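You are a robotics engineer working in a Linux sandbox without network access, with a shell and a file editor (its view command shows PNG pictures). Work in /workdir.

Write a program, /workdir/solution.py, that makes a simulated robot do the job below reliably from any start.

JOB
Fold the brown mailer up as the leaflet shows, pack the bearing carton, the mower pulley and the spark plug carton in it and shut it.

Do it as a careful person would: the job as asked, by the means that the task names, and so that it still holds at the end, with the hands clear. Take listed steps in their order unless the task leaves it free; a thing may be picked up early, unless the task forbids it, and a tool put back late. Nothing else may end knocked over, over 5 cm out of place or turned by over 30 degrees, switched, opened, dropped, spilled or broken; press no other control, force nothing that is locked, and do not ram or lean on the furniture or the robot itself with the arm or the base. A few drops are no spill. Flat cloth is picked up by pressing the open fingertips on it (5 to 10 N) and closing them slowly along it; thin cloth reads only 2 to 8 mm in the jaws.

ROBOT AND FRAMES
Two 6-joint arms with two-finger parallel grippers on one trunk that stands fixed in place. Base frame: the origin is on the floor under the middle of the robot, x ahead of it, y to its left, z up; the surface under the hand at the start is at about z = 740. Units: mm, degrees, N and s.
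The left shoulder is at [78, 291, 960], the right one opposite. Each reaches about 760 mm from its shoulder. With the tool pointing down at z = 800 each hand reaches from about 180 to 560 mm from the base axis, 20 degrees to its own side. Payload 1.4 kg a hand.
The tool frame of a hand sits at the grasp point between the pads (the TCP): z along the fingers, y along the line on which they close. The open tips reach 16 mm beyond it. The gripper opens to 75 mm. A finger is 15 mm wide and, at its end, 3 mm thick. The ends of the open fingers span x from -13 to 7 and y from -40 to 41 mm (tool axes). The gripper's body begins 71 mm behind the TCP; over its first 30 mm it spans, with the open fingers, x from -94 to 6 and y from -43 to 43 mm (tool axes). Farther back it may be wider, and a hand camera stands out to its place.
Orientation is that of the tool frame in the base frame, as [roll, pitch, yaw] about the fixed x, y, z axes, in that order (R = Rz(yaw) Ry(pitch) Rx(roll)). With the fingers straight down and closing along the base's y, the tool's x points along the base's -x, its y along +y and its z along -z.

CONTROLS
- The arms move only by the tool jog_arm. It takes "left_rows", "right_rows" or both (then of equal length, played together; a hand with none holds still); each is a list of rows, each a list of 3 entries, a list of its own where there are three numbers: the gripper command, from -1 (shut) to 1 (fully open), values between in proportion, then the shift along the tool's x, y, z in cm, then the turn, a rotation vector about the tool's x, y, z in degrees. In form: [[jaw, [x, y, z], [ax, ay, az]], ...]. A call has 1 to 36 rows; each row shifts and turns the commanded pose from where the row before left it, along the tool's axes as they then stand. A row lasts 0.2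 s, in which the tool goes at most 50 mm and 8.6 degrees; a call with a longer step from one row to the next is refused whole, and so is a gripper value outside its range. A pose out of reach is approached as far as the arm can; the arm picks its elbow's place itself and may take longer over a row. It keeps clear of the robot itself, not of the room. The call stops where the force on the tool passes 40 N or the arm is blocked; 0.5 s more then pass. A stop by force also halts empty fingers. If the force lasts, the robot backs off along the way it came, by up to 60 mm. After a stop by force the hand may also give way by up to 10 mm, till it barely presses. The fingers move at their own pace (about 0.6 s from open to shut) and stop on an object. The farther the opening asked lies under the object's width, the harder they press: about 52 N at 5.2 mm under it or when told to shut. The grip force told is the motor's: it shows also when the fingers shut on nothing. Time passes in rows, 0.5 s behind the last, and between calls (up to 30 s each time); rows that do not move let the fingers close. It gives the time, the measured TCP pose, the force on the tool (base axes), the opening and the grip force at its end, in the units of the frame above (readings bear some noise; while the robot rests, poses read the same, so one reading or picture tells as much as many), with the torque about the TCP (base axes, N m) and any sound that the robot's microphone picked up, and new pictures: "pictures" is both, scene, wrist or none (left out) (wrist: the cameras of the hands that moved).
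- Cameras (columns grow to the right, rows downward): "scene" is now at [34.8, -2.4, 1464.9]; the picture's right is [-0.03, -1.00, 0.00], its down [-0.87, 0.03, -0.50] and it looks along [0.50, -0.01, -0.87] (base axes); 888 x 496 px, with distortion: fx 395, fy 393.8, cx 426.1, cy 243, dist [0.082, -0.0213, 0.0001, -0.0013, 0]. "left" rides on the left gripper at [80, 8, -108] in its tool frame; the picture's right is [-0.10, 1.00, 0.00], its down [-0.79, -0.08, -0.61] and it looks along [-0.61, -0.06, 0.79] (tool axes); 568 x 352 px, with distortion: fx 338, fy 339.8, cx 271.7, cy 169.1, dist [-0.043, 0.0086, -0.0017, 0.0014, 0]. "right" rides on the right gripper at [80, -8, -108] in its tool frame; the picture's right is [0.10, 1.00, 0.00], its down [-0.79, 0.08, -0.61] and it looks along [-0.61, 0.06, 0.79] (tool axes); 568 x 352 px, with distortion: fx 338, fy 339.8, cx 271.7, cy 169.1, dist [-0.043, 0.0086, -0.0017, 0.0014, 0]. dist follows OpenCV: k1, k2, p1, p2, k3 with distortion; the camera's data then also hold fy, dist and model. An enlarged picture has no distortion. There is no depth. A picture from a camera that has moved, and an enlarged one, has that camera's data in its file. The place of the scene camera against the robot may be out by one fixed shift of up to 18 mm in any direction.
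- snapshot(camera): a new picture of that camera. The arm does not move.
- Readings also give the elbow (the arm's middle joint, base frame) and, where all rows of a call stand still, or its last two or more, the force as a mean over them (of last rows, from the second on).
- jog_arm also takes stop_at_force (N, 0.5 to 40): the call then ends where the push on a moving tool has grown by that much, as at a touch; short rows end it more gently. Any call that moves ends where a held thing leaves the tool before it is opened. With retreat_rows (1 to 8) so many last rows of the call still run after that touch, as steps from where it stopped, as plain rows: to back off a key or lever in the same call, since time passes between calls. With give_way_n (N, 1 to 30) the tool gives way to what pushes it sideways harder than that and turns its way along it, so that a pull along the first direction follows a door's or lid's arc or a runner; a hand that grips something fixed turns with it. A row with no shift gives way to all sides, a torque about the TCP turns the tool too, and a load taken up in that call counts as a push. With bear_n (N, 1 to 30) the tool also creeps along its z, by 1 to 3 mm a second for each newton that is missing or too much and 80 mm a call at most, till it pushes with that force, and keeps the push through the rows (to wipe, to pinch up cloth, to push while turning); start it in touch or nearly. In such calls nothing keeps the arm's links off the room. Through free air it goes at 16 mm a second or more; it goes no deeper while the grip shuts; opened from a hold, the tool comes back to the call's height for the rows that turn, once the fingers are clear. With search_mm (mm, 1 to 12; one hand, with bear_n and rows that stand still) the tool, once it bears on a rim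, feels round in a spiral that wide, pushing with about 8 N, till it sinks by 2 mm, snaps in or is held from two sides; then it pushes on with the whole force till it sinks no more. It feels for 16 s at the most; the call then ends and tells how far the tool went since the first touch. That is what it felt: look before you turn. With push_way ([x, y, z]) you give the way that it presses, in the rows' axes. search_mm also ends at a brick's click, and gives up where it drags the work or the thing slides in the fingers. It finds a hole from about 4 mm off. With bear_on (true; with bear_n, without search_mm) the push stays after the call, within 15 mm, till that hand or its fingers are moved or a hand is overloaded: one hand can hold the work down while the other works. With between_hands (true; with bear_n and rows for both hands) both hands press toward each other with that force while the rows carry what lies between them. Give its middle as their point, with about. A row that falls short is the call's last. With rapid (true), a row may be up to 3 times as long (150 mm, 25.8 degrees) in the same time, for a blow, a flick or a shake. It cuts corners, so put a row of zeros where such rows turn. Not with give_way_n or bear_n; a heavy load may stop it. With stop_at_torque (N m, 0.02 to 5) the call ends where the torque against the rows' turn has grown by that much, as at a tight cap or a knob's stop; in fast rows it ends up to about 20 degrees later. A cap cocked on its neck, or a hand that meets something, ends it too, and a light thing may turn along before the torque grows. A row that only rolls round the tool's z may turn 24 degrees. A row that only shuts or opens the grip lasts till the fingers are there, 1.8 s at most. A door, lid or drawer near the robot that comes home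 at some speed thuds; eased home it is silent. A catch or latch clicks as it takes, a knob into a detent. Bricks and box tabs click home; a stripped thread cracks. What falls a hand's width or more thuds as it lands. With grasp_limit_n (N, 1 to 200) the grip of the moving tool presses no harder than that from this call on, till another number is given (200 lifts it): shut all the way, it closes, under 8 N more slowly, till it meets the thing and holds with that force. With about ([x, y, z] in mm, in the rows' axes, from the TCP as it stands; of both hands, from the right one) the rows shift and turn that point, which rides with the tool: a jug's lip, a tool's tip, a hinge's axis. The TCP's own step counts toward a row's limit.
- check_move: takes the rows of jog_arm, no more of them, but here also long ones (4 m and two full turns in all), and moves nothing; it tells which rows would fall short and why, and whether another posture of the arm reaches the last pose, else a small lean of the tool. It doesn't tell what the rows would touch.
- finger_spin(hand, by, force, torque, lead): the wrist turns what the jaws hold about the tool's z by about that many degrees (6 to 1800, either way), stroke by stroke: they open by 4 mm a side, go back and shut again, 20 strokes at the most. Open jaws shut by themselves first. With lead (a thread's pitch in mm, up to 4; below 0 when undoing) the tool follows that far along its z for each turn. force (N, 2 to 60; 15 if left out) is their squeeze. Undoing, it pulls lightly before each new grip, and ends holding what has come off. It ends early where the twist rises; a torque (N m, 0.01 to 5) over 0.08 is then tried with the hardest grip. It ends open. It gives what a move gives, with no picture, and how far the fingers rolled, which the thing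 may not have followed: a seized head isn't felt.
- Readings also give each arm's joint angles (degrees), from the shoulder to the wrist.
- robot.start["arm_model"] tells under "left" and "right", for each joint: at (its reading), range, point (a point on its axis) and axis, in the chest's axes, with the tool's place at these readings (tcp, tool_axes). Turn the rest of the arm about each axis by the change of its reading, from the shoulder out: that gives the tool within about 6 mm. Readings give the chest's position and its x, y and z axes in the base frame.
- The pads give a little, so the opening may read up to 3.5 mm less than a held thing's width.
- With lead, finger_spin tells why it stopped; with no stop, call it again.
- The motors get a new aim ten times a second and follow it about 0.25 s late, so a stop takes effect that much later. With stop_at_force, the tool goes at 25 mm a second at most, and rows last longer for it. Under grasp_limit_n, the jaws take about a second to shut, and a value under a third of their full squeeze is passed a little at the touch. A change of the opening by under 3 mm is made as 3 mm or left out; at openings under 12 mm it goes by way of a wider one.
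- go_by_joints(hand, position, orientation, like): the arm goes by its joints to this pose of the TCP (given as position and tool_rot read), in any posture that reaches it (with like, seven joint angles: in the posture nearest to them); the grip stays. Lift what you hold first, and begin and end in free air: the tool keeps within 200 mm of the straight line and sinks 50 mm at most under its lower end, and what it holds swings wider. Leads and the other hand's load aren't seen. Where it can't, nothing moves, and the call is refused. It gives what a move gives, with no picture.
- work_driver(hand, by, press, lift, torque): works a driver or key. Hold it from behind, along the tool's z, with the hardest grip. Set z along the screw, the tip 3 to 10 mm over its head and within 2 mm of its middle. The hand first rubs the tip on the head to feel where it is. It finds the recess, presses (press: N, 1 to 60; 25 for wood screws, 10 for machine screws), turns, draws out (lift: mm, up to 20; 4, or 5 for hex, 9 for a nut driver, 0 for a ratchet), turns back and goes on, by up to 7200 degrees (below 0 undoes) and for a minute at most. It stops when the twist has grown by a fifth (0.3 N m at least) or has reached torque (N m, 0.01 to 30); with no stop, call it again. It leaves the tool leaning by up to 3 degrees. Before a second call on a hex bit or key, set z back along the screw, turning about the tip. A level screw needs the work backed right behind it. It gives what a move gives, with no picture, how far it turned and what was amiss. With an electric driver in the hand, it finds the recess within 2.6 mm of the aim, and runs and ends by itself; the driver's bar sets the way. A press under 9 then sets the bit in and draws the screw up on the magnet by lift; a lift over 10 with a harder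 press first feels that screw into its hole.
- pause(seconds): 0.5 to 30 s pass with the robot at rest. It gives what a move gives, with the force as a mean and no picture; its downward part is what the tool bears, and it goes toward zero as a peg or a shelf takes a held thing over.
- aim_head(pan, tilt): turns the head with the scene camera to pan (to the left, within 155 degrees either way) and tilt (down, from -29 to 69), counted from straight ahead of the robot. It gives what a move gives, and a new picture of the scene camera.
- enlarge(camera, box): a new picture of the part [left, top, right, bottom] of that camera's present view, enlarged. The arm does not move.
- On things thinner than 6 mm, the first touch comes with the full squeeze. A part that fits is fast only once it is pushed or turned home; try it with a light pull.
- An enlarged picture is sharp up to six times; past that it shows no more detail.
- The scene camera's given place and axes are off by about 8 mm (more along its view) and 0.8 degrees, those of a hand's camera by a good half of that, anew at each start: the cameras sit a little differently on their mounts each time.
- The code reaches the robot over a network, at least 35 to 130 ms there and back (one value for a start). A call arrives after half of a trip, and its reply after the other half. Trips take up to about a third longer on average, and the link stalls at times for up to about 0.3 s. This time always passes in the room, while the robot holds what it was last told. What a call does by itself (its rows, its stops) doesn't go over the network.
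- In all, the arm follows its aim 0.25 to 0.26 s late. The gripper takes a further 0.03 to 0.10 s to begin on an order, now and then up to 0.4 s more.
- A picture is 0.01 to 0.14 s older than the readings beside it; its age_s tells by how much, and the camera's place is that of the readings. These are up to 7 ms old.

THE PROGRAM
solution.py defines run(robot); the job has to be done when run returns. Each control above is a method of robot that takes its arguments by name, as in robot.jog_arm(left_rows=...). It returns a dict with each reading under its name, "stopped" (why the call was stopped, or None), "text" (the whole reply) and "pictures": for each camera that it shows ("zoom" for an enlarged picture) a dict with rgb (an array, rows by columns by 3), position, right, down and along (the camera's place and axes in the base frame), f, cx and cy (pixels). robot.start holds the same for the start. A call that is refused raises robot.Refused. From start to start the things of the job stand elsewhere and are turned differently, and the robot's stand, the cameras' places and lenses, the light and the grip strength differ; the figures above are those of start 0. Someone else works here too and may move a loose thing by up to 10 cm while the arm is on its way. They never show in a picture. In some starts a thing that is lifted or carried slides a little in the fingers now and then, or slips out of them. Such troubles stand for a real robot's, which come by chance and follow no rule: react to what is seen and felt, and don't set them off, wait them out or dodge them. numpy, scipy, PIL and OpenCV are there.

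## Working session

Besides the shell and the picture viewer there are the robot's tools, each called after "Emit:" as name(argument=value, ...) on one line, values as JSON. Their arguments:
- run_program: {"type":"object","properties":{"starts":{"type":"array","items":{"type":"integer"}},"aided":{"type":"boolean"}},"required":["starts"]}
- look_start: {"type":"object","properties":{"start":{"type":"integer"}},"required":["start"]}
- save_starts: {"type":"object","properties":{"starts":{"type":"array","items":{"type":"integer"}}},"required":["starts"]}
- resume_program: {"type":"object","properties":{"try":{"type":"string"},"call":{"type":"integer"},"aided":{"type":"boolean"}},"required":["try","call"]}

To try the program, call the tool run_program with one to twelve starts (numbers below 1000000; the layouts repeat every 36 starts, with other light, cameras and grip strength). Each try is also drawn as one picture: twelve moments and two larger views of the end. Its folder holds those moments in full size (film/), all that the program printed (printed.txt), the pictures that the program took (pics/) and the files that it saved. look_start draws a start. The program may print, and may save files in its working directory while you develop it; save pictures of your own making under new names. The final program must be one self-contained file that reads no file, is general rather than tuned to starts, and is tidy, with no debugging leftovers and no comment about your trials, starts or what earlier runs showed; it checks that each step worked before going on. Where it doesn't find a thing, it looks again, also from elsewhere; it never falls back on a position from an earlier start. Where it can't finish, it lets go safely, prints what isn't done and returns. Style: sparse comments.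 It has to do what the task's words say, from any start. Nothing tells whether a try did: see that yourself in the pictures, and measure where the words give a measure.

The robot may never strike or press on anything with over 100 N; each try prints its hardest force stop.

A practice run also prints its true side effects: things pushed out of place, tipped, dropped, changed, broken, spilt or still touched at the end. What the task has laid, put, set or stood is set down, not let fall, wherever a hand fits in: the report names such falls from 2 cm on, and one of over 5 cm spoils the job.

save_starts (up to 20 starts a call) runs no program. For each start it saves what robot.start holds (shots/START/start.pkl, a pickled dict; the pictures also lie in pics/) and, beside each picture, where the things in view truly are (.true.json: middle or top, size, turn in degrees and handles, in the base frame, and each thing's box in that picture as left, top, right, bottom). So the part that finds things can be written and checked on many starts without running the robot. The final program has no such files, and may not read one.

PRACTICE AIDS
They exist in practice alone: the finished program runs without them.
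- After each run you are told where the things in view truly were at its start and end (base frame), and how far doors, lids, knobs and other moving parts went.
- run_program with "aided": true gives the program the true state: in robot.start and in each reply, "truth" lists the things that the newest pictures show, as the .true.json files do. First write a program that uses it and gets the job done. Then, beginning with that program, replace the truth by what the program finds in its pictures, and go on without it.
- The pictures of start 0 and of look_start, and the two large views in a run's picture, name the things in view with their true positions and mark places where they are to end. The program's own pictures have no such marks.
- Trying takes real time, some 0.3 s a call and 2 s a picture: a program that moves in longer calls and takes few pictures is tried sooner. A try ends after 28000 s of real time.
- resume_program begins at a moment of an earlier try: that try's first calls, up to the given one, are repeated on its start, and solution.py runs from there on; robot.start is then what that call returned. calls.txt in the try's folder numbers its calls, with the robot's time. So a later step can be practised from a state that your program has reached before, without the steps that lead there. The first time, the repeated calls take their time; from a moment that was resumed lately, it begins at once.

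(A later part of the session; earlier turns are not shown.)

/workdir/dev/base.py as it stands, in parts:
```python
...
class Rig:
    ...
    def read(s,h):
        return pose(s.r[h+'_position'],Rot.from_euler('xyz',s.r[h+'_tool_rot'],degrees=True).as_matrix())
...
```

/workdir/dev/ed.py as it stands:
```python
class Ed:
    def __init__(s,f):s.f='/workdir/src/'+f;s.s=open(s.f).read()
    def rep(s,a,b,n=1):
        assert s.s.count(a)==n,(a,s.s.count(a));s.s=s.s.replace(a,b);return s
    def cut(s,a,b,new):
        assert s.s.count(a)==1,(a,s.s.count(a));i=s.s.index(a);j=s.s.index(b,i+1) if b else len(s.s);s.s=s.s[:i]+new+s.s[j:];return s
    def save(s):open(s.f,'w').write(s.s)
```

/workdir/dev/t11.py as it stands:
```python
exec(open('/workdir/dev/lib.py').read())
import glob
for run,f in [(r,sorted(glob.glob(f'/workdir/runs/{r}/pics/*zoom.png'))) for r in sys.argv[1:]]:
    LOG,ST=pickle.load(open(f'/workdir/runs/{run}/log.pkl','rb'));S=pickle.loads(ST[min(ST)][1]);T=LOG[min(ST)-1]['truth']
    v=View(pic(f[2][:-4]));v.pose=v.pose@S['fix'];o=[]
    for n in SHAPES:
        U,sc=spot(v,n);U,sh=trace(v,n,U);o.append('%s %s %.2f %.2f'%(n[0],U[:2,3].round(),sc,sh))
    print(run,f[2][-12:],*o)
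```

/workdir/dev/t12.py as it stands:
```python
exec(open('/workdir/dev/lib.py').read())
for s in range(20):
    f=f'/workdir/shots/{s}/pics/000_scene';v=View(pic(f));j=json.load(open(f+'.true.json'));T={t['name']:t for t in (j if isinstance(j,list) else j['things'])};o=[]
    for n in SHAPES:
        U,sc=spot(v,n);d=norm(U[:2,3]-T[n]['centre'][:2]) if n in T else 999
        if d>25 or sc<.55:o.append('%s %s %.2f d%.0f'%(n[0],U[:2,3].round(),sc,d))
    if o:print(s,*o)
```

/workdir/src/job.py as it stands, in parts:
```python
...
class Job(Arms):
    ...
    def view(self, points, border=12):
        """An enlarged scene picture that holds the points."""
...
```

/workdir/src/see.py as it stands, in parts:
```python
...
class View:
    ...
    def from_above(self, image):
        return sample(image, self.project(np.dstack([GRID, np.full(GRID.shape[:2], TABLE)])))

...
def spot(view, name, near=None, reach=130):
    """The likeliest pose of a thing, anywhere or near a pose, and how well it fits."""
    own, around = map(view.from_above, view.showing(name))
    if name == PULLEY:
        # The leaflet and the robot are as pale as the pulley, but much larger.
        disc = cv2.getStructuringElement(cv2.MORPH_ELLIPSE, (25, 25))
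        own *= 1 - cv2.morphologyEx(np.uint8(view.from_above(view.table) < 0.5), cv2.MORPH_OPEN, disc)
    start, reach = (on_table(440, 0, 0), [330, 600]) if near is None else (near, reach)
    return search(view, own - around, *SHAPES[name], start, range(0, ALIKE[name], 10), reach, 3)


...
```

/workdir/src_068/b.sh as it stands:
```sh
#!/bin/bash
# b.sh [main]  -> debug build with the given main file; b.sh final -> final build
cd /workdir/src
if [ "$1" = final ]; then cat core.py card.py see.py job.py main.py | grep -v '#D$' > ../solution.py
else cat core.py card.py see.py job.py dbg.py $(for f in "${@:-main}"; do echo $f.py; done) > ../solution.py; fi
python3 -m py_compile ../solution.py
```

View /workdir/pics/m.png

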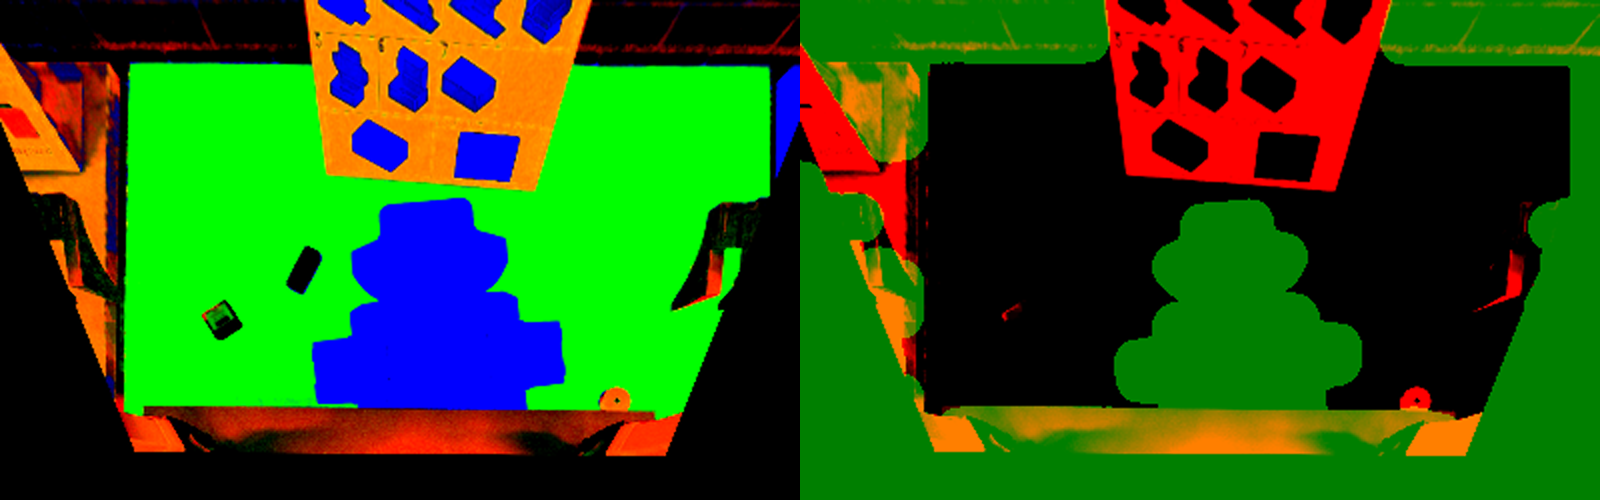

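```bash
cd /workdir && python3 - <<'E'
exec(open('/workdir/dev/ed.py').read())
e=Ed('see.py')
e.rep("np.uint8(view.from_above(view.table) < 0.5)","np.uint8(view.from_above(view.table) - own < 0.5)")
e.save()
E
src/b.sh main all; python3 dev/t11.py 069_start{0,3,6}; python3 dev/t12.py | grep ' m '
```

```text
069_start0 032_zoom.png s [593. 241.] 0.85 0.98 b [370. 310.] 0.83 0.89 m [ 458. -322.] 0.83 1.00
069_start3 032_zoom.png s [507. 379.] 0.81 0.94 b [548. 492.] 0.80 0.93 m [ 282. -171.] 0.80 1.00
069_start6 033_zoom.png s [452. 187.] 0.84 1.00 b [353. 348.] 0.83 0.92 m [ 194. -428.] 0.57 0.57
5 m [ 368. -404.] 0.82 d37
6 s [436.  60.] 0.30 d134 m [320. 200.] 0.33 d638
11 s [ 400. -196.] 0.28 d584 m [ 452. -492.] 0.49 d19
15 s [400. 432.] 0.81 d27 b [456. 296.] 0.71 d25 m [ 372. -240.] 0.81 d32
19 b [256. 428.] 0.21 d286 m [ 392. -416.] 0.59 d32
```

Emit:
run_program(starts=[0,1,3,6,12,13], aided=true)

```text
start 0: the program ran to its end; ended at 182 s after 135 calls; force stops 0; side effects: none; picture: runs/070_start0/film.png
truly, at the start (base frame, mm): brown mailer middle [388.0, -12.0, 741.0], turned -94.0 degrees; bearing carton middle [376.0, 309.0, 748.0], turned 115.0 degrees; brown mailer inside top [392.0, -12.0, 743.0], turned -94.0 degrees; mower pulley middle [463.0, -324.0, 748.0], turned 122.0 degrees; spark plug carton middle [600.0, 239.0, 749.0], turned 174.0 degrees; brown mailer right front ear middle [280.0, -140.0, 741.0], turned to -0.0 degrees (shut 90.0, open 0.0); brown mailer right outer wall middle [378.0, -154.0, 741.0], turned to 0.0 degrees (shut 90.0, open 0.0); brown mailer right wall top middle [375.0, -190.0, 741.0], turned to 0.0 degrees (shut 90.0, open 0.0); brown mailer left front ear middle [298.0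, 129.0, 741.0], turned to -0.0 degrees (shut 90.0, open 0.0); brown mailer right inner wall middle [373.0, -227.0, 741.0], turned to 0.0 degrees (shut 90.0, open 0.0); brown mailer front wall middle [288.0, -5.0, 741.0], turned to 0.0 degrees (shut 90.0, open 0.0); brown mailer left outer wall middle [397.0, 130.0, 741.0], turned to 0.0 degrees (shut 90.0, open 0.0); brown mailer left wall top middle [400.0, 166.0, 741.0], turned to 0.0 degrees (shut 90.0, open 0.0); brown mailer left inner wall middle [403.0, 203.0, 741.0], turned to 0.0 degrees (shut 90.0, open 0.0); brown mailer right back ear middle [477.0, -154.0, 741.0], turned to 0.0 degrees (shut 90.0, open 0.0); brown mailer back wall middle [487.0, -19.0, 741.0], turned to -0.0 degrees (shut 90.0, open 0.0)
truly, at the end (base frame, mm): brown mailer middle [380.0, 9.0, 742.0], turned -91.0 degrees; brown mailer inside top [384.0, 9.0, 743.0], turned -91.0 degrees; spark plug carton middle [558.0, 469.0, 749.0], turned -160.0 degrees; brown mailer right inner wall middle [376.0, -206.0, 742.0], turned to 0.0 degrees (shut 90.0, open 0.0); brown mailer right wall top middle [377.0, -170.0, 742.0], turned to -0.0 degrees (shut 90.0, open 0.0); brown mailer right outer wall middle [377.0, -133.0, 742.0], turned to 0.0 degrees (shut 90.0, open 0.0); brown mailer left inner wall middle [383.0, 224.0, 742.0], turned to 0.0 degrees (shut 90.0, open 0.0); brown mailer right front ear middle [279.0, -124.0, 742.0], turned to 0.0 degrees (shut 90.0, open 0.0); brown mailer left wall top middle [382.0, 188.0, 742.0], turned to -0.0 degrees (shut 90.0, open 0.0); brown mailer right back ear middle [476.0, -127.0, 742.0], turned to 0.0 degrees (shut 90.0, open 0.0); brown mailer left back ear middle [480.0, 142.0, 742.0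], turned to 0.0 degrees (shut 90.0, open 0.0); brown mailer left outer wall middle [382.0, 151.0, 742.0], turned to 0.0 degrees (shut 90.0, open 0.0); brown mailer left lid wing middle [581.0, 128.0, 742.0], turned to 0.0 degrees (shut 90.0, open 0.0); brown mailer left front ear middle [283.0, 146.0, 742.0], turned to 0.0 degrees (shut 90.0, open 0.0); brown mailer right lid wing middle [577.0, -116.0, 742.0], turned to 0.0 degrees (shut 90.0, open 0.0); brown mailer front wall middle [280.0, 11.0, 741.0], turned to -0.0 degrees (shut 90.0, open 0.0)
truly, parts that move: brown mailer right front ear turns from 90 (shut) to 0 (open) degrees: -0 at the start, -0 to -0 on the way, 0 at the end; brown mailer right outer wall turns from 90 (shut) to 0 (open) degrees: 0 at the start, 0 to 0 on the way, 0 at the end; brown mailer right wall top turns from 90 (shut) to 0 (open) degrees: 0 at the start, -0.1 to 0 on the way, -0 at the end; brown mailer left front ear turns from 90 (shut) to 0 (open) degrees: -0 at the start, -0 to -0 on the way, 0 at the end; brown mailer right inner wall turns from 90 (shut) to 0 (open) degrees: 0 at the start, 0 to 0.1 on the way, 0 at the end; brown mailer front wall turns from 90 (shut) to 0 (open) degrees: 0 at the start, 0 to 0 on the way, -0 at the end; brown mailer left outer wall turns from 90 (shut) to 0 (open) degrees: 0 at the start, 0 to 0 on the way, 0 at the end; brown mailer left wall top turns from 90 (shut) to 0 (open) degrees: 0 at the start, 0 to 0 on the way, -0 at the end
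FAILED in the back wall the left back ear could not be lifted

start 1: the program ran to its end; ended at 265 s after 186 calls; force stops 0; side effects: none; picture: runs/070_start1/film.png
truly, at the start (base frame, mm): brown mailer middle [429.0, 109.0, 741.0], turned 107.0 degrees; bearing carton middle [343.0, 512.0, 748.0], turned -20.0 degrees; brown mailer inside top [425.0, 108.0, 743.0], turned 107.0 degrees; mower pulley middle [234.0, -258.0, 748.0], turned 72.0 degrees; spark plug carton middle [298.0, 371.0, 749.0], turned 16.0 degrees; brown mailer right inner wall middle [365.0, 314.0, 741.0], turned to 0.0 degrees (shut 90.0, open 0.0); brown mailer right wall top middle [376.0, 280.0, 741.0], turned to 0.0 degrees (shut 90.0, open 0.0); brown mailer right outer wall middle [387.0, 244.0, 741.0], turned to 0.0 degrees (shut 90.0, open 0.0); brown mailer right back ear middle [294.0, 208.0, 741.0], turned to 0.0 degrees (shut 90.0, open 0.0); brown mailer right front ear middle [483.0, 267.0, 741.0], turned to -0.0 degrees (shut 90.0, open 0.0); brown mailer right lid wing middle [202.0, 166.0, 741.0], turned to 0.0 degrees (shut 90.0, open 0.0); brown mailer back wall middle [333.0, 79.0, 741.0], turned to -0.0 degrees (shut 90.0, open 0.0); brown mailer left lid wing middle [274.0, -67.0, 741.0], turned to 0.0 degrees (shut 90.0, open 0.0); brown mailer front wall middle [524.0, 138.0, 741.0], turned to 0.0 degrees (shut 90.0, open 0.0); brown mailer lid middle [239.0, 50.0, 741.0], turned to -0.0 degrees (shut 90.0, open 0.0); brown mailer left back ear middle [374.0, -49.0, 741.0], turned to 0.0 degrees (shut 90.0, open 0.0)
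truly, at the end (base frame, mm): brown mailer middle [366.0, 16.0, 742.0], turned -90.0 degrees; bearing carton middle [343.0, 512.0, 748.0], turned -20.0 degrees; brown mailer inside top [370.0, 16.0, 743.0], turned -90.0 degrees; spark plug carton middle [477.0, 474.0, 749.0], turned 21.0 degrees; brown mailer right inner wall middle [367.0, -199.0, 742.0], turned to 0.1 degrees (shut 90.0, open 0.0); brown mailer right wall top middle [367.0, -163.0, 742.0], turned to -0.1 degrees (shut 90.0, open 0.0); brown mailer right outer wall middle [367.0, -126.0, 742.0], turned to 0.0 degrees (shut 90.0, open 0.0); brown mailer right back ear middle [465.0, -118.0, 742.0], turned to 0.0 degrees (shut 90.0, open 0.0); brown mailer left inner wall middle [365.0, 231.0, 742.0], turned to 0.0 degrees (shut 90.0, open 0.0); brown mailer left wall top middle [365.0, 195.0, 742.0], turned to -0.0 degrees (shut 90.0, open 0.0); brown mailer left back ear middle [464.0, 152.0, 742.0], turned to 0.0 degrees (shut 90.0, open 0.0); brown mailer left outer wall middle [365.0, 158.0, 742.0], turned to 0.0 degrees (shut 90.0, open 0.0); brown mailer right front ear middle [268.0, -119.0, 742.0], turned to 0.0 degrees (shut 90.0, open 0.0); brown mailer right lid wing middle [566.0, -105.0, 742.0], turned to 0.0 degrees (shut 90.0, open 0.0); brown mailer left lid wing middle [565.0, 139.0, 742.0], turned to 0.0 degrees (shut 90.0, open 0.0); brown mailer left front ear middle [267.0, 151.0, 742.0], turned to 0.0 degrees (shut 90.0, open 0.0)
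truly, parts that move: brown mailer right inner wall turns from 90 (shut) to 0 (open) degrees: 0 at the start, 0 to 0.1 on the way, 0.1 at the end; brown mailer right wall top turns from 90 (shut) to 0 (open) degrees: 0 at the start, -0.1 to 0 on the way, -0.1 at the end; brown mailer right outer wall turns from 90 (shut) to 0 (open) degrees: 0 at the start, 0 to 0 on the way, 0 at the end; brown mailer right back ear turns from 90 (shut) to 0 (open) degrees: 0 at the start, 0 to 0 on the way, 0 at the end; brown mailer right front ear turns from 90 (shut) to 0 (open) degrees: -0 at the start, -0 to -0 on the way, 0 at the end; brown mailer right lid wing turns from 90 (shut) to 0 (open) degrees: 0 at the start, 0 to 0 on the way, 0 at the end; brown mailer back wall turns from 90 (shut) to 0 (open) degrees: -0 at the start, -0 to -0 on the way, -0 at the end; brown mailer left lid wing turns from 90 (shut) to 0 (open) degrees: 0 at the start, -0.1 to 0 on the way, 0 at the end
FAILED in the back wall the left back ear could not be lifted

start 3: the program ran to its end; ended at 187 s after 131 calls; force stops 0; side effects: none; picture: runs/070_start3/film.png
truly, at the start (base frame, mm): brown mailer middle [335.0, 138.0, 741.0], turned -98.0 degrees; bearing carton middle [560.0, 487.0, 748.0], turned 74.0 degrees; brown mailer inside top [339.0, 138.0, 743.0], turned -98.0 degrees; mower pulley middle [289.0, -176.0, 748.0], turned 104.0 degrees; spark plug carton middle [519.0, 373.0, 749.0], turned 127.0 degrees; brown mailer left front ear middle [257.0, 286.0, 741.0], turned to -0.0 degrees (shut 90.0, open 0.0); brown mailer right outer wall middle [315.0, -2.0, 741.0], turned to 0.0 degrees (shut 90.0, open 0.0); brown mailer right front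 ear middle [219.0, 18.0, 741.0], turned to -0.0 degrees (shut 90.0, open 0.0); brown mailer right wall top middle [310.0, -39.0, 741.0], turned to 0.0 degrees (shut 90.0, open 0.0); brown mailer right inner wall middle [305.0, -75.0, 741.0], turned to 0.0 degrees (shut 90.0, open 0.0); brown mailer left outer wall middle [355.0, 279.0, 741.0], turned to 0.0 degrees (shut 90.0, open 0.0); brown mailer left wall top middle [360.0, 315.0, 741.0], turned to 0.0 degrees (shut 90.0, open 0.0); brown mailer left inner wall middle [366.0, 351.0, 741.0], turned to 0.0 degrees (shut 90.0, open 0.0); brown mailer right back ear middle [414.0, -9.0, 741.0], turned to 0.0 degrees (shut 90.0, open 0.0); brown mailer front wall middle [237.0, 152.0, 741.0], turned to 0.0 degrees (shut 90.0, open 0.0); brown mailer left back ear middle [452.0, 258.0, 741.0], turned to 0.0 degrees (shut 90.0, open 0.0)
truly, at the end (base frame, mm): brown mailer middle [357.0, 19.0, 741.0], turned -88.0 degrees; bearing carton middle [560.0, 487.0, 748.0], turned 74.0 degrees; brown mailer inside top [361.0, 19.0, 743.0], turned -88.0 degrees; spark plug carton middle [429.0, 468.0, 749.0], turned 142.0 degrees; brown mailer right inner wall middle [364.0, -196.0, 742.0], turned to 0.0 degrees (shut 90.0, open 0.0); brown mailer right wall top middle [363.0, -160.0, 742.0], turned to -0.0 degrees (shut 90.0, open 0.0); brown mailer right outer wall middle [362.0, -123.0, 742.0], turned to 0.0 degrees (shut 90.0, open 0.0); brown mailer right back ear middle [460.0, -113.0, 742.0], turned to 0.0 degrees (shut 90.0, open 0.0); brown mailer left inner wall middle [350.0, 234.0, 742.0], turned to 0.0 degrees (shut 90.0, open 0.0); brown mailer left wall top middle [352.0, 198.0, 742.0], turned to -0.0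 degrees (shut 90.0, open 0.0); brown mailer left back ear middle [452.0, 157.0, 741.0], turned to -0.0 degrees (shut 90.0, open 0.0); brown mailer left outer wall middle [353.0, 161.0, 742.0], turned to 0.0 degrees (shut 90.0, open 0.0); brown mailer right front ear middle [263.0, -119.0, 742.0], turned to 0.0 degrees (shut 90.0, open 0.0); brown mailer right lid wing middle [561.0, -97.0, 742.0], turned to 0.0 degrees (shut 90.0, open 0.0); brown mailer left lid wing middle [553.0, 148.0, 742.0], turned to 0.1 degrees (shut 90.0, open 0.0); brown mailer left front ear middle [254.0, 151.0, 742.0], turned to 0.0 degrees (shut 90.0, open 0.0)
truly, parts that move: brown mailer left front ear turns from 90 (shut) to 0 (open) degrees: -0 at the start, -0 to -0 on the way, 0 at the end; brown mailer right outer wall turns from 90 (shut) to 0 (open) degrees: 0 at the start, 0 to 0 on the way, 0 at the end; brown mailer right front ear turns from 90 (shut) to 0 (open) degrees: -0 at the start, -0 to -0 on the way, 0 at the end; brown mailer right wall top turns from 90 (shut) to 0 (open) degrees: 0 at the start, 0 to 0 on the way, -0 at the end; brown mailer right inner wall turns from 90 (shut) to 0 (open) degrees: 0 at the start, 0 to 0 on the way, 0 at the end; brown mailer left outer wall turns from 90 (shut) to 0 (open) degrees: 0 at the start, 0 to 0 on the way, 0 at the end; brown mailer left wall top turns from 90 (shut) to 0 (open) degrees: 0 at the start, 0 to 0 on the way, -0 at the end; brown mailer left inner wall turns from 90 (shut) to 0 (open) degrees: 0 at the start, 0 to 0.1 on the way, 0 at the end
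FAILED in the back wall the left back ear could not be lifted

start 6: the program ran to its end; ended at 189 s after 139 calls; force stops 0; side effects: none; picture: runs/070_start6/film.png
truly, at the start (base frame, mm): brown mailer middle [278.0, -77.0, 741.0], turned -84.0 degrees; bearing carton middle [355.0, 356.0, 748.0], turned 123.0 degrees; brown mailer inside top [282.0, -76.0, 743.0], turned -84.0 degrees; mower pulley middle [202.0, -427.0, 748.0], turned -24.0 degrees; spark plug carton middle [456.0, 193.0, 749.0], turned -27.0 degrees; brown mailer right back ear middle [389.0, -202.0, 741.0], turned to 0.0 degrees (shut 90.0, open 0.0); brown mailer right outer wall middle [292.0, -218.0, 741.0], turned to 0.0 degrees (shut 90.0, open 0.0); brown mailer right wall top middle [295.0, -255.0, 741.0], turned to 0.0 degrees (shut 90.0, open 0.0); brown mailer right inner wall middle [299.0, -291.0, 741.0], turned to 0.0 degrees (shut 90.0, open 0.0); brown mailer left outer wall middle [264.0, 65.0, 741.0], turned to 0.0 degrees (shut 90.0, open 0.0); brown mailer back wall middle [378.0, -67.0, 741.0], turned to -0.0 degrees (shut 90.0, open 0.0); brown mailer left wall top middle [261.0, 101.0, 741.0], turned to 0.0 degrees (shut 90.0, open 0.0); brown mailer right lid wing middle [488.0, -179.0, 741.0], turned to 0.0 degrees (shut 90.0, open 0.0); brown mailer left inner wall middle [257.0, 137.0, 741.0], turned to 0.0 degrees (shut 90.0, open 0.0); brown mailer left front ear middle [167.0, 48.0, 741.0], turned to -0.0 degrees (shut 90.0, open 0.0); brown mailer left back ear middle [363.0, 67.0, 741.0], turned to 0.0 degrees (shut 90.0, open 0.0)
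truly, at the end (base frame, mm): brown mailer middle [293.0, 5.0, 742.0], turned -86.0 degrees; bearing carton middle [348.0, 465.0, 748.0], turned 143.0 degrees; brown mailer inside top [297.0, 6.0, 743.0], turned -86.0 degrees; spark plug carton middle [487.0, 470.0, 749.0], turned 11.0 degrees; brown mailer right inner wall middle [307.0, -209.0, 742.0], turned to 0.0 degrees (shut 90.0, open 0.0); brown mailer right wall top middle [305.0, -173.0, 742.0], turned to -0.0 degrees (shut 90.0, open 0.0); brown mailer right outer wall middle [303.0, -136.0, 742.0], turned to 0.0 degrees (shut 90.0, open 0.0); brown mailer right front ear middle [204.0, -136.0, 742.0], turned to 0.0 degrees (shut 90.0, open 0.0); brown mailer left inner wall middle [279.0, 220.0, 742.0], turned to 0.0 degrees (shut 90.0, open 0.0); brown mailer right back ear middle [401.0, -123.0, 742.0], turned to 0.0 degrees (shut 90.0, open 0.0); brown mailer left wall top middle [281.0, 184.0, 742.0], turned to -0.0 degrees (shut 90.0, open 0.0); brown mailer left back ear middle [382.0, 147.0, 742.0], turned to 0.0 degrees (shut 90.0, open 0.0); brown mailer left outer wall middle [284.0, 147.0, 742.0], turned to 0.0 degrees (shut 90.0, open 0.0); brown mailer left lid wing middle [484.0, 141.0, 742.0], turned to 0.1 degrees (shut 90.0, open 0.0); brown mailer left front ear middle [185.0, 133.0, 742.0], turned to 0.0 degrees (shut 90.0, open 0.0); brown mailer right lid wing middle [501.0, -103.0, 742.0], turned to 0.0 degrees (shut 90.0, open 0.0)
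truly, parts that move: brown mailer right back ear turns from 90 (shut) to 0 (open) degrees: 0 at the start, 0 to 0 on the way, 0 at the end; brown mailer right outer wall turns from 90 (shut) to 0 (open) degrees: 0 at the start, 0 to 0 on the way, 0 at the end; brown mailer right wall top turns from 90 (shut) to 0 (open) degrees: 0 at the start, 0 to 0 on the way, -0 at the end; brown mailer right inner wall turns from 90 (shut) to 0 (open) degrees: 0 at the start, 0 to 0 on the way, 0 at the end; brown mailer left outer wall turns from 90 (shut) to 0 (open) degrees: 0 at the start, 0 to 0 on the way, 0 at the end; brown mailer back wall turns from 90 (shut) to 0 (open) degrees: -0 at the start, -0 to -0 on the way, -0 at the end; brown mailer left wall top turns from 90 (shut) to 0 (open) degrees: 0 at the start, 0 to 0 on the way, -0 at the end; brown mailer right lid wing turns from 90 (shut) to 0 (open) degrees: 0 at the start, 0 to 0 on the way, 0 at the end
FAILED in the back wall the left back ear could not be lifted

start 12: the program ran to its end; ended at 198 s after 147 calls; force stops 1, the hardest at 40 N; side effects: none; picture: runs/070_start12/film.png
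truly, at the start (base frame, mm): brown mailer middle [451.0, -38.0, 741.0], turned -122.0 degrees; bearing carton middle [418.0, 362.0, 748.0], turned -17.0 degrees; brown mailer inside top [454.0, -40.0, 743.0], turned -122.0 degrees; mower pulley middle [528.0, -384.0, 748.0], turned -104.0 degrees; spark plug carton middle [711.0, 186.0, 749.0], turned 78.0 degrees; brown mailer right outer wall middle [376.0, -159.0, 741.0], turned to 0.0 degrees (shut 90.0, open 0.0); brown mailer right wall top middle [357.0, -190.0, 741.0], turned to 0.0 degrees (shut 90.0, open 0.0); brown mailer right inner wall middle [338.0, -221.0, 741.0], turned to 0.0 degrees (shut 90.0, open 0.0); brown mailer right front ear middle [296.0, -101.0, 741.0], turned to -0.0 degrees (shut 90.0, open 0.0); brown mailer right back ear middle [464.0, -205.0, 741.0], turned to 0.0 degrees (shut 90.0, open 0.0); brown mailer front wall middle [366.0, 15.0, 741.0], turned to 0.0 degrees (shut 90.0, open 0.0); brown mailer back wall middle [536.0, -91.0, 741.0], turned to -0.0 degrees (shut 90.0, open 0.0); brown mailer right lid wing middle [556.0, -247.0, 741.0], turned to 0.0 degrees (shut 90.0, open 0.0); brown mailer left front ear middle [438.0, 129.0, 741.0], turned to -0.0 degrees (shut 90.0, open 0.0); brown mailer lid middle [620.0, -142.0, 741.0], turned to -0.0 degrees (shut 90.0, open 0.0); brown mailer left outer wall middle [526.0, 83.0, 741.0], turned to 0.0 degrees (shut 90.0, open 0.0)
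truly, at the end (base frame, mm): brown mailer middle [451.0, -38.0, 741.0], turned -122.0 degrees; bearing carton middle [422.0, 461.0, 748.0], turned -3.0 degrees; brown mailer inside top [454.0, -40.0, 743.0], turned -122.0 degrees; mower pulley middle [524.0, -469.0, 748.0], turned -115.0 degrees; spark plug carton middle [561.0, 464.0, 749.0], turned 108.0 degrees; brown mailer right inner wall middle [338.0, -221.0, 741.0], turned to 0.0 degrees (shut 90.0, open 0.0); brown mailer right wall top middle [357.0, -190.0, 741.0], turned to 0.0 degrees (shut 90.0, open 0.0); brown mailer right back ear middle [464.0, -205.0, 741.0], turned to 0.0 degrees (shut 90.0, open 0.0); brown mailer right outer wall middle [376.0, -159.0, 741.0], turned to 0.0 degrees (shut 90.0, open 0.0); brown mailer right lid wing middle [556.0, -247.0, 741.0], turned to 0.0 degrees (shut 90.0, open 0.0); brown mailer left front ear middle [438.0, 129.0, 741.0], turned to -0.0 degrees (shut 90.0, open 0.0); brown mailer right front ear middle [296.0, -101.0, 741.0], turned to -0.0 degrees (shut 90.0, open 0.0); brown mailer left inner wall middle [564.0, 145.0, 741.0], turned to 0.0 degrees (shut 90.0, open 0.0)
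truly, parts that move: brown mailer right outer wall turns from 90 (shut) to 0 (open) degrees: 0 at the start, 0 to 0 on the way, 0 at the end; brown mailer right wall top turns from 90 (shut) to 0 (open) degrees: 0 at the start, 0 to 0 on the way, 0 at the end; brown mailer right inner wall turns from 90 (shut) to 0 (open) degrees: 0 at the start, 0 to 0 on the way, 0 at the end; brown mailer right front ear turns from 90 (shut) to 0 (open) degrees: -0 at the start, -0 to -0 on the way, -0 at the end; brown mailer right back ear turns from 90 (shut) to 0 (open) degrees: 0 at the start, 0 to 0 on the way, 0 at the end; brown mailer front wall turns from 90 (shut) to 0 (open) degrees: 0 at the start, 0 to 0 on the way, 0 at the end; brown mailer back wall turns from 90 (shut) to 0 (open) degrees: -0 at the start, -0 to -0 on the way, -0 at the end; brown mailer right lid wing turns from 90 (shut) to 0 (open) degrees: 0 at the start, 0 to 0 on the way, 0 at the end
FAILED in making room no room could be made round the mailer

start 13: the program ran to its end; ended at 240 s after 166 calls; force stops 0; side effects: none; picture: runs/070_start13/film.png
truly, at the start (base frame, mm): brown mailer middle [477.0, -64.0, 741.0], turned 1.0 degrees; bearing carton middle [383.0, 391.0, 748.0], turned 54.0 degrees; brown mailer inside top [477.0, -60.0, 743.0], turned 1.0 degrees; mower pulley middle [388.0, -251.0, 748.0], turned -158.0 degrees; spark plug carton middle [560.0, 352.0, 749.0], turned 3.0 degrees; brown mailer left inner wall middle [262.0, -68.0, 741.0], turned to 0.0 degrees (shut 90.0, open 0.0); brown mailer left wall top middle [298.0, -67.0, 741.0], turned to 0.0 degrees (shut 90.0, open 0.0); brown mailer left outer wall middle [335.0, -67.0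, 741.0], turned to 0.0 degrees (shut 90.0, open 0.0); brown mailer left back ear middle [340.0, 32.0, 741.0], turned to 0.0 degrees (shut 90.0, open 0.0); brown mailer left front ear middle [344.0, -165.0, 741.0], turned to -0.0 degrees (shut 90.0, open 0.0); brown mailer left lid wing middle [351.0, 133.0, 741.0], turned to 0.0 degrees (shut 90.0, open 0.0); brown mailer lid middle [473.0, 134.0, 741.0], turned to 0.0 degrees (shut 90.0, open 0.0); brown mailer back wall middle [475.0, 36.0, 741.0], turned to -0.0 degrees (shut 90.0, open 0.0); brown mailer tuck flap middle [471.0, 229.0, 741.0], turned to -0.0 degrees (shut 90.0, open 0.0); brown mailer front wall middle [479.0, -164.0, 741.0], turned to 0.0 degrees (shut 90.0, open 0.0); brown mailer right lid wing middle [595.0, 138.0, 741.0], turned to 0.0 degrees (shut 90.0, open 0.0)
truly, at the end (base frame, mm): brown mailer middle [368.0, 7.0, 742.0], turned -85.0 degrees; bearing carton middle [380.0, 465.0, 748.0], turned 65.0 degrees; brown mailer inside top [372.0, 7.0, 743.0], turned -85.0 degrees; mower pulley middle [398.0, -463.0, 748.0], turned 170.0 degrees; spark plug carton middle [546.0, 478.0, 749.0], turned 16.0 degrees; brown mailer right inner wall middle [387.0, -208.0, 742.0], turned to 0.0 degrees (shut 90.0, open 0.0); brown mailer right wall top middle [384.0, -171.0, 742.0], turned to -0.0 degrees (shut 90.0, open 0.0); brown mailer right outer wall middle [380.0, -135.0, 742.0], turned to 0.0 degrees (shut 90.0, open 0.0); brown mailer right front ear middle [281.0, -137.0, 742.0], turned to 0.1 degrees (shut 90.0, open 0.0); brown mailer left inner wall middle [348.0, 221.0, 742.0], turned to 0.1 degrees (shut 90.0, open 0.0); brown mailer left wall top middle [351.0, 185.0, 742.0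], turned to -0.1 degrees (shut 90.0, open 0.0); brown mailer right back ear middle [478.0, -119.0, 742.0], turned to 0.0 degrees (shut 90.0, open 0.0); brown mailer left back ear middle [454.0, 150.0, 742.0], turned to 0.0 degrees (shut 90.0, open 0.0); brown mailer left outer wall middle [355.0, 148.0, 742.0], turned to 0.0 degrees (shut 90.0, open 0.0); brown mailer left lid wing middle [555.0, 147.0, 742.0], turned to 0.0 degrees (shut 90.0, open 0.0); brown mailer left front ear middle [257.0, 132.0, 742.0], turned to 0.0 degrees (shut 90.0, open 0.0)
truly, parts that move: brown mailer left inner wall turns from 90 (shut) to 0 (open) degrees: 0 at the start, 0 to 0.1 on the way, 0.1 at the end; brown mailer left wall top turns from 90 (shut) to 0 (open) degrees: 0 at the start, -0.1 to 0 on the way, -0.1 at the end; brown mailer left outer wall turns from 90 (shut) to 0 (open) degrees: 0 at the start, 0 to 0.1 on the way, 0 at the end; brown mailer left back ear turns from 90 (shut) to 0 (open) degrees: 0 at the start, 0 to 0 on the way, 0 at the end; brown mailer left front ear turns from 90 (shut) to 0 (open) degrees: -0 at the start, -0 to -0 on the way, 0 at the end; brown mailer left lid wing turns from 90 (shut) to 0 (open) degrees: 0 at the start, 0 to 0 on the way, 0 at the end; brown mailer lid turns from 90 (shut) to 0 (open) degrees: 0 at the start, 0 to 0 on the way, 0 at the end; brown mailer back wall turns from 90 (shut) to 0 (open) degrees: -0 at the start, -0 to -0 on the way, -0 at the end
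FAILED in the back wall the left back ear could not be lifted
```

```bash
cd /workdir; ls; wc -l src/*.py; cat src/core.py
```

```text
__pycache__
dev
pics
runs
shots
solution.py
src
src_068
start0
    23 src/all.py
    45 src/card.py
   344 src/core.py
    46 src/dbg.py
   796 src/job.py
     3 src/m1.py
     7 src/m2.py
    14 src/m3.py
    10 src/m4.py
     5 src/m5.py
    19 src/main.py
     1 src/r.py
   257 src/see.py
  1570 total
"""Fold the roll-end mailer, pack three things in it and shut it."""
import re

import cv2
import numpy as np
from scipy.optimize import least_squares
from scipy.spatial.transform import Rotation

HANDS = ('left', 'right')
TABLE = 740.0
TIP = np.array([2.0, 0.0, 16.0])


class Failed(Exception):
    pass


# ---------------------------------------------------------------- geometry

def sind(a):
    return np.sin(np.radians(a))


def cosd(a):
    return np.cos(np.radians(a))


def wrap(a):
    return (a + 180) % 360 - 180


def norm(v):
    return float(np.linalg.norm(v))


def capped(v, limit):
    return v * min(1.0, limit / max(norm(v), 1e-9))


def rotv(v):
    return cv2.Rodrigues(np.radians(np.asarray(v, float)))[0]


def rvec(R):
    return np.degrees(Rotation.from_matrix(R).as_rotvec())


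def rx(a):
    return rotv([a, 0, 0])


def ry(a):
    return rotv([0, a, 0])


def rz(a):
    return rotv([0, 0, a])


def pose(p, R=np.eye(3)):
    T = np.eye(4)
    T[:3, :3], T[:3, 3] = R, p
    return T


def inv(T):
    return pose(-T[:3, :3].T @ T[:3, 3], T[:3, :3].T)


def apply(T, p):
    return np.asarray(p, float) @ T[:3, :3].T + T[:3, 3]


def about(p, R):
    return pose(p - R @ np.asarray(p, float), R)


def up(z):
    return pose([0, 0, z])


def back(d):
    return pose([0, 0, -d])


def nudge(x):
    return pose(x[:3], rotv(x[3:6]))


def lerp(A, B, t):
    return pose(A[:3, 3] + t * (B[:3, 3] - A[:3, 3]), A[:3, :3] @ rotv(t * rvec(A[:3, :3].T @ B[:3, :3])))


def gap(A, B):
    return norm(B[:3, 3] - A[:3, 3]), norm(rvec(A[:3, :3].T @ B[:3, :3]))


def on_table(x, y, yaw):
    return pose([x, y, TABLE], rz(yaw))


def yaw_of(T):
    return float(np.degrees(np.arctan2(T[1, 0], T[0, 0])))


def tool(tip, along, camera, offset=0.0):
    """Tool pose that has its fingertips (or a point beside them) at tip."""
    z = np.asarray(along, float) / norm(along)
    x = camera - z * (z @ camera)
    x /= norm(x)
    R = np.c_[x, np.cross(z, x), z]
    return pose(tip - R @ (TIP + [0, offset, 0]), R)


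def sided(hand, T):
    """Poses are written for the right hand and mirrored for the left."""
    return T if hand == 'right' else np.diag([-1.0, 1, 1, 1]) @ T @ np.diag([1.0, -1, 1, 1])


def other(hand):
    return 'left' if hand == 'right' else 'right'


# ---------------------------------------------------------------- arm model

LOW = np.array([-145, -85, 25, -85, 9, -114.0])
HIGH = np.array([170, 115, 172, 85, 171, 114.0])
STIFFNESS = np.radians([80, 80, 80, 10, 10, 10.0]) * 1000
FLANGE = np.array([[0, 0, 1], [0, 1, 0], [-1, 0, 0.0]])
FOREARM = np.hypot(245, 60)
HULL = np.array([[x, y, z] for z in (-70, -100) for x in (-94, 6) for y in (-45, 45)]
                + [[100, 0, -102], [100, 0, -134], [-90, 0, -166], [2, 0, -166]], float)


def forward(hand, q):
    s = 1 if hand == 'left' else -1
    R = rz(-s * q[0])
    p = np.array([60, 300 * s, 960.0]) + R @ [20, 0, 0]
    for turn, link in ((q[1], [0, 0, 264]), (q[2] - 90, [245, 0, 60]), (q[3], [74, 0, 0])):
        R = R @ ry(turn)
        p = p + R @ link
    R = R @ rz(s * (q[4] - 90)) @ rx(-s * q[5])
    return pose(p + R @ [166.3, 0, -44], R @ FLANGE)


def joints(hand, T):
    s = 1 if hand == 'left' else -1
    d = apply(T, [-44, 0, -166.3]) - [60, 300 * s, 960]
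    heading = np.degrees(np.arctan2(d[1], d[0]))
    N = rz(-heading) @ T[:3, :3] @ FLANGE.T
    yaw = np.degrees(np.arcsin(np.clip(N[1, 0], -1, 1)))
    pitch = (np.degrees(np.arctan2(-N[2, 0], N[0, 0])) + 120) % 360 - 120
    N = (ry(pitch) @ rz(yaw)).T @ N
    c = rz(-heading) @ d - [20, 0, 0] - ry(pitch) @ [74, 0, 0]
    bend = np.arccos(np.clip((c[0] ** 2 + c[2] ** 2 - 264 ** 2 - FOREARM ** 2) / (528 * FOREARM), -1, 1))
    q1 = np.degrees(np.arctan2(c[0], c[2]) - np.arctan2(FOREARM * np.sin(bend), 264 + FOREARM * np.cos(bend)))
    q2 = np.degrees(bend + np.arctan2(60, 245))
    return np.array([-s * heading, q1, q2, pitch - q1 - q2 + 90, 90 + s * yaw,
                     -s * np.degrees(np.arctan2(N[2, 1], N[1, 1]))])


def margin(hand, T):
    q = joints(hand, T)
    return float(min((q - LOW).min(), (HIGH - q).min()))


def ease(hand, T):
    """The least of what the joints have left, in degrees, and of the room to chest and table, in mm."""
    x, y, z = apply(T, HULL).T
    return min(margin(hand, T), np.max([x - 165, np.abs(y) - 440, z - 905], 0).min(), z.min() - TABLE - 12)


def sag(q):
    """Degrees by which the gears give under the arm's own weight."""
    wrist = 1.5 * cosd(q[1] + q[2] + q[3] - 90)
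    elbow = wrist + 4.9 * cosd(q[1] + q[2] - 104)
    return np.array([0, 0.07 * (elbow + 8.5 * sind(q[1])), 0.09 * elbow, 0.45 * wrist, 0, 0])


def nearest(hand, T, last=None, shift=0.0):
    """Joint angles that come nearest to T within the limits and without a leap from last."""
    q, low, high = joints(hand, T), LOW + shift, HIGH + shift
    if (q > low).all() and (q < high).all() and (last is None or np.abs(q - last).max() < 25):
        return q
    start = np.clip(q if last is None else last, low + 0.1, high - 0.1)

    def miss(q):
        U = forward(hand, q)
        return np.r_[apply(U - T, TIP), 0.8 * rvec(U[:3, :3].T @ T[:3, :3]), 0.15 * (q - start)]
    return least_squares(miss, start, bounds=(low, high), max_nfev=20).x


def loaded(hand, T, force, at=TIP):
    """The command under which the soft arm stands at T while it exerts force."""
    q = nearest(hand, T)
    U = forward(hand, q)
    lever = np.array([apply(forward(hand, q + d) - U, at) for d in np.eye(6) * 0.01]) * np.degrees(100)
    return forward(hand, q + lever @ force / STIFFNESS) @ inv(U) @ T


# ---------------------------------------------------------------- motion

class Arms:
    """Plays paths of (true pose, opening in mm), allowing for the joints' offsets and lag."""

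    def __init__(self, robot):
        self.robot, self.reply = robot, dict(robot.start)
        self.zero = {h: np.zeros(6) for h in HANDS}
        self.trim = {h: np.zeros(3) for h in HANDS}
        self.sent = {h: (self.angles(h), self.reading(h)) for h in HANDS}
        self.jaws = {h: self.width(h) for h in HANDS}
        self.clicks = 0

    def reading(self, hand):
        turn = Rotation.from_euler('xyz', self.reply[hand + '_tool_rot'], degrees=True)
        return pose(self.reply[hand + '_position'], turn.as_matrix())

    def angles(self, hand):
        return np.delete(self.reply[hand + '_joint angles'], 2)

    def width(self, hand):
        return self.reply[hand + '_grip_width']

    def true(self, hand, q):
        return q + self.zero[hand] + sag(q)

    def pose(self, hand):
        return forward(hand, self.true(hand, self.angles(hand)))

    def tip(self, hand):
        return apply(self.pose(hand), TIP)

    def wanted(self, hand):
        return self.true(hand, self.sent[hand][0])

    def aim(self, hand):
        return pose(-self.trim[hand]) @ forward(hand, self.wanted(hand))

    def call(self, name, **args):
        reply = getattr(self.robot, name)(**args)
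        self.reply.update(reply)
        self.clicks += sum(line.count('click') for line in reply['text'].split('\n') if line.startswith('heard'))
        return reply

    def wait(self, seconds):
        self.call('pause', seconds=seconds)

    def drive(self, steps, **options):
        """Runs steps of {hand: (joint command, opening)}. Returns False if it could not go all the way."""
        setbacks = 0
        while steps and setbacks < 6:
            batch, passed, last = [], [], {h: self.sent[h][0] for h in HANDS}
            for i, step in enumerate(steps):
                if len(batch) >= 36 or step.keys() != steps[0].keys():
                    break
                gaps = [gap(forward(h, last[h]), forward(h, q)) for h, (q, _) in step.items()]
                n = int(max(max(d / 44, a / 8) for d, a in gaps)) + 1
                for k in range(1, n + 1):
                    batch.append({h: (last[h] + (q - last[h]) * k / n, jaws) for h, (q, jaws) in step.items()})
                    passed.append(i + (k == n))
                last.update({h: q for h, (q, _) in step.items()})
            batch, sent = batch[:36], [dict(self.sent)]
            rows = {h + '_rows': [] for h in batch[0]}
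            for step in batch:
                sent.append({**sent[-1], **{h: (q, forward(h, q)) for h, (q, _) in step.items()}})
                for h, (_, self.jaws[h]) in step.items():
                    D = inv(sent[-2][h][1]) @ sent[-1][h][1]
                    rows[h + '_rows'].append([float(np.clip(self.jaws[h] / 37.5 - 1, -1, 1)),
                                              capped(D[:3, 3] / 10, 4.99).tolist(), capped(rvec(D[:3, :3]), 8.59).tolist()])
            reply = self.call('jog_arm', **rows, **options)
            done, self.sent = len(batch), sent[-1]
            short = re.search(r'can: rows? (\d+)', reply['text'])
            if reply['stopped']:
                held = {h: (self.sent[h][0], self.jaws[h]) for h in HANDS}
                self.sent = {h: (self.angles(h), self.reading(h)) for h in HANDS}
                row = re.search(r'row (\d+)', reply['stopped'])
                if 'left the tool' not in reply['stopped'] or not row:
                    return False
                steps, setbacks = steps[([0] + passed)[int(row[1]) - 1]:], setbacks + 1
                steps, done = [{**held, **steps[0]}] + steps[1:], 0
            elif short:
                done, setbacks = int(short[1]), setbacks + 1
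                self.sent = {h: sent[done - (h + ' hand out of reach' in reply['text'])][h] for h in HANDS}
                done = min(done + 2, len(batch))
            steps = steps[([0] + passed)[done]:]
        return not steps

    def play(self, paths, **options):
        count, steps, last = max(map(len, paths.values())), [], {h: self.wanted(h) for h in paths}
        for i in range(count):
            steps.append({})
            for h, path in paths.items():
                T, jaws = path[min(i, len(path) - 1)]
                q = last[h] = nearest(h, pose(self.trim[h]) @ T, last[h], self.zero[h])
                steps[-1][h] = q - self.zero[h] - sag(q - self.zero[h]), jaws
        return self.drive(steps, **options)

    def line(self, hand, goals, jaws=None, mm=35, deg=7):
        A, path = self.aim(hand), []
        for B in goals if isinstance(goals, list) else [goals]:
            d, a = gap(A, B)
            n = int(max(d / mm, a / deg)) + 1
            path += [(lerp(A, B, (i + 1) / n), self.jaws[hand] if jaws is None else jaws) for i in range(n)]
            A = B
        return path

    def move(self, goals, jaws=None, mm=35, deg=7, **options):
        return self.play({h: self.line(h, T, jaws, mm, deg) for h, T in goals.items()}, **options)

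    def travel(self, goals, jaws=None, settle=True, **options):
        """Through free air: the tips go straight, the wrist turns the way that its joints allow."""
        paths = {}
        for h, stops in goals.items():
            A, qa, paths[h] = self.aim(h), self.wanted(h), []
            self.trim[h] = np.zeros(3)
            for B in stops if isinstance(stops, list) else [stops]:
                qb = nearest(h, B, None, self.zero[h])
                B = forward(h, qb)
                n = int(max(gap(A, B)[0] / 38, norm((qb - qa)[3:]) / 7.5)) + 1
                for t in np.linspace(0, 1, n + 1)[1:]:
                    R = forward(h, qa + t * (qb - qa))[:3, :3]
                    tip = apply(A + t * (B - A), TIP)
                    paths[h].append((pose(tip - R @ TIP, R), self.jaws[h] if jaws is None else jaws))
                A, qa = B, qb
        done = self.play(paths, **options)
        if done and settle:
            self.settle(goals)
        return done

    def settle(self, hands):
        """Takes out the lag of hands that rest in free air; later paths keep the correction."""
        for _ in range(2):
            paths = {}
            for h in hands:
                T = self.aim(h)
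                lag = apply(T, TIP) - self.tip(h)
                if norm(lag) > 1.5:
                    self.trim[h] = capped(self.trim[h] + 0.8 * lag, 14)
                    paths[h] = [(T, self.jaws[h])]
            if paths:
                self.play(paths)

    def grip(self, hands, jaws=0.0, rows=3, **options):
        return self.drive([{h: (self.sent[h][0], jaws) for h in hands}] * rows, **options)
```

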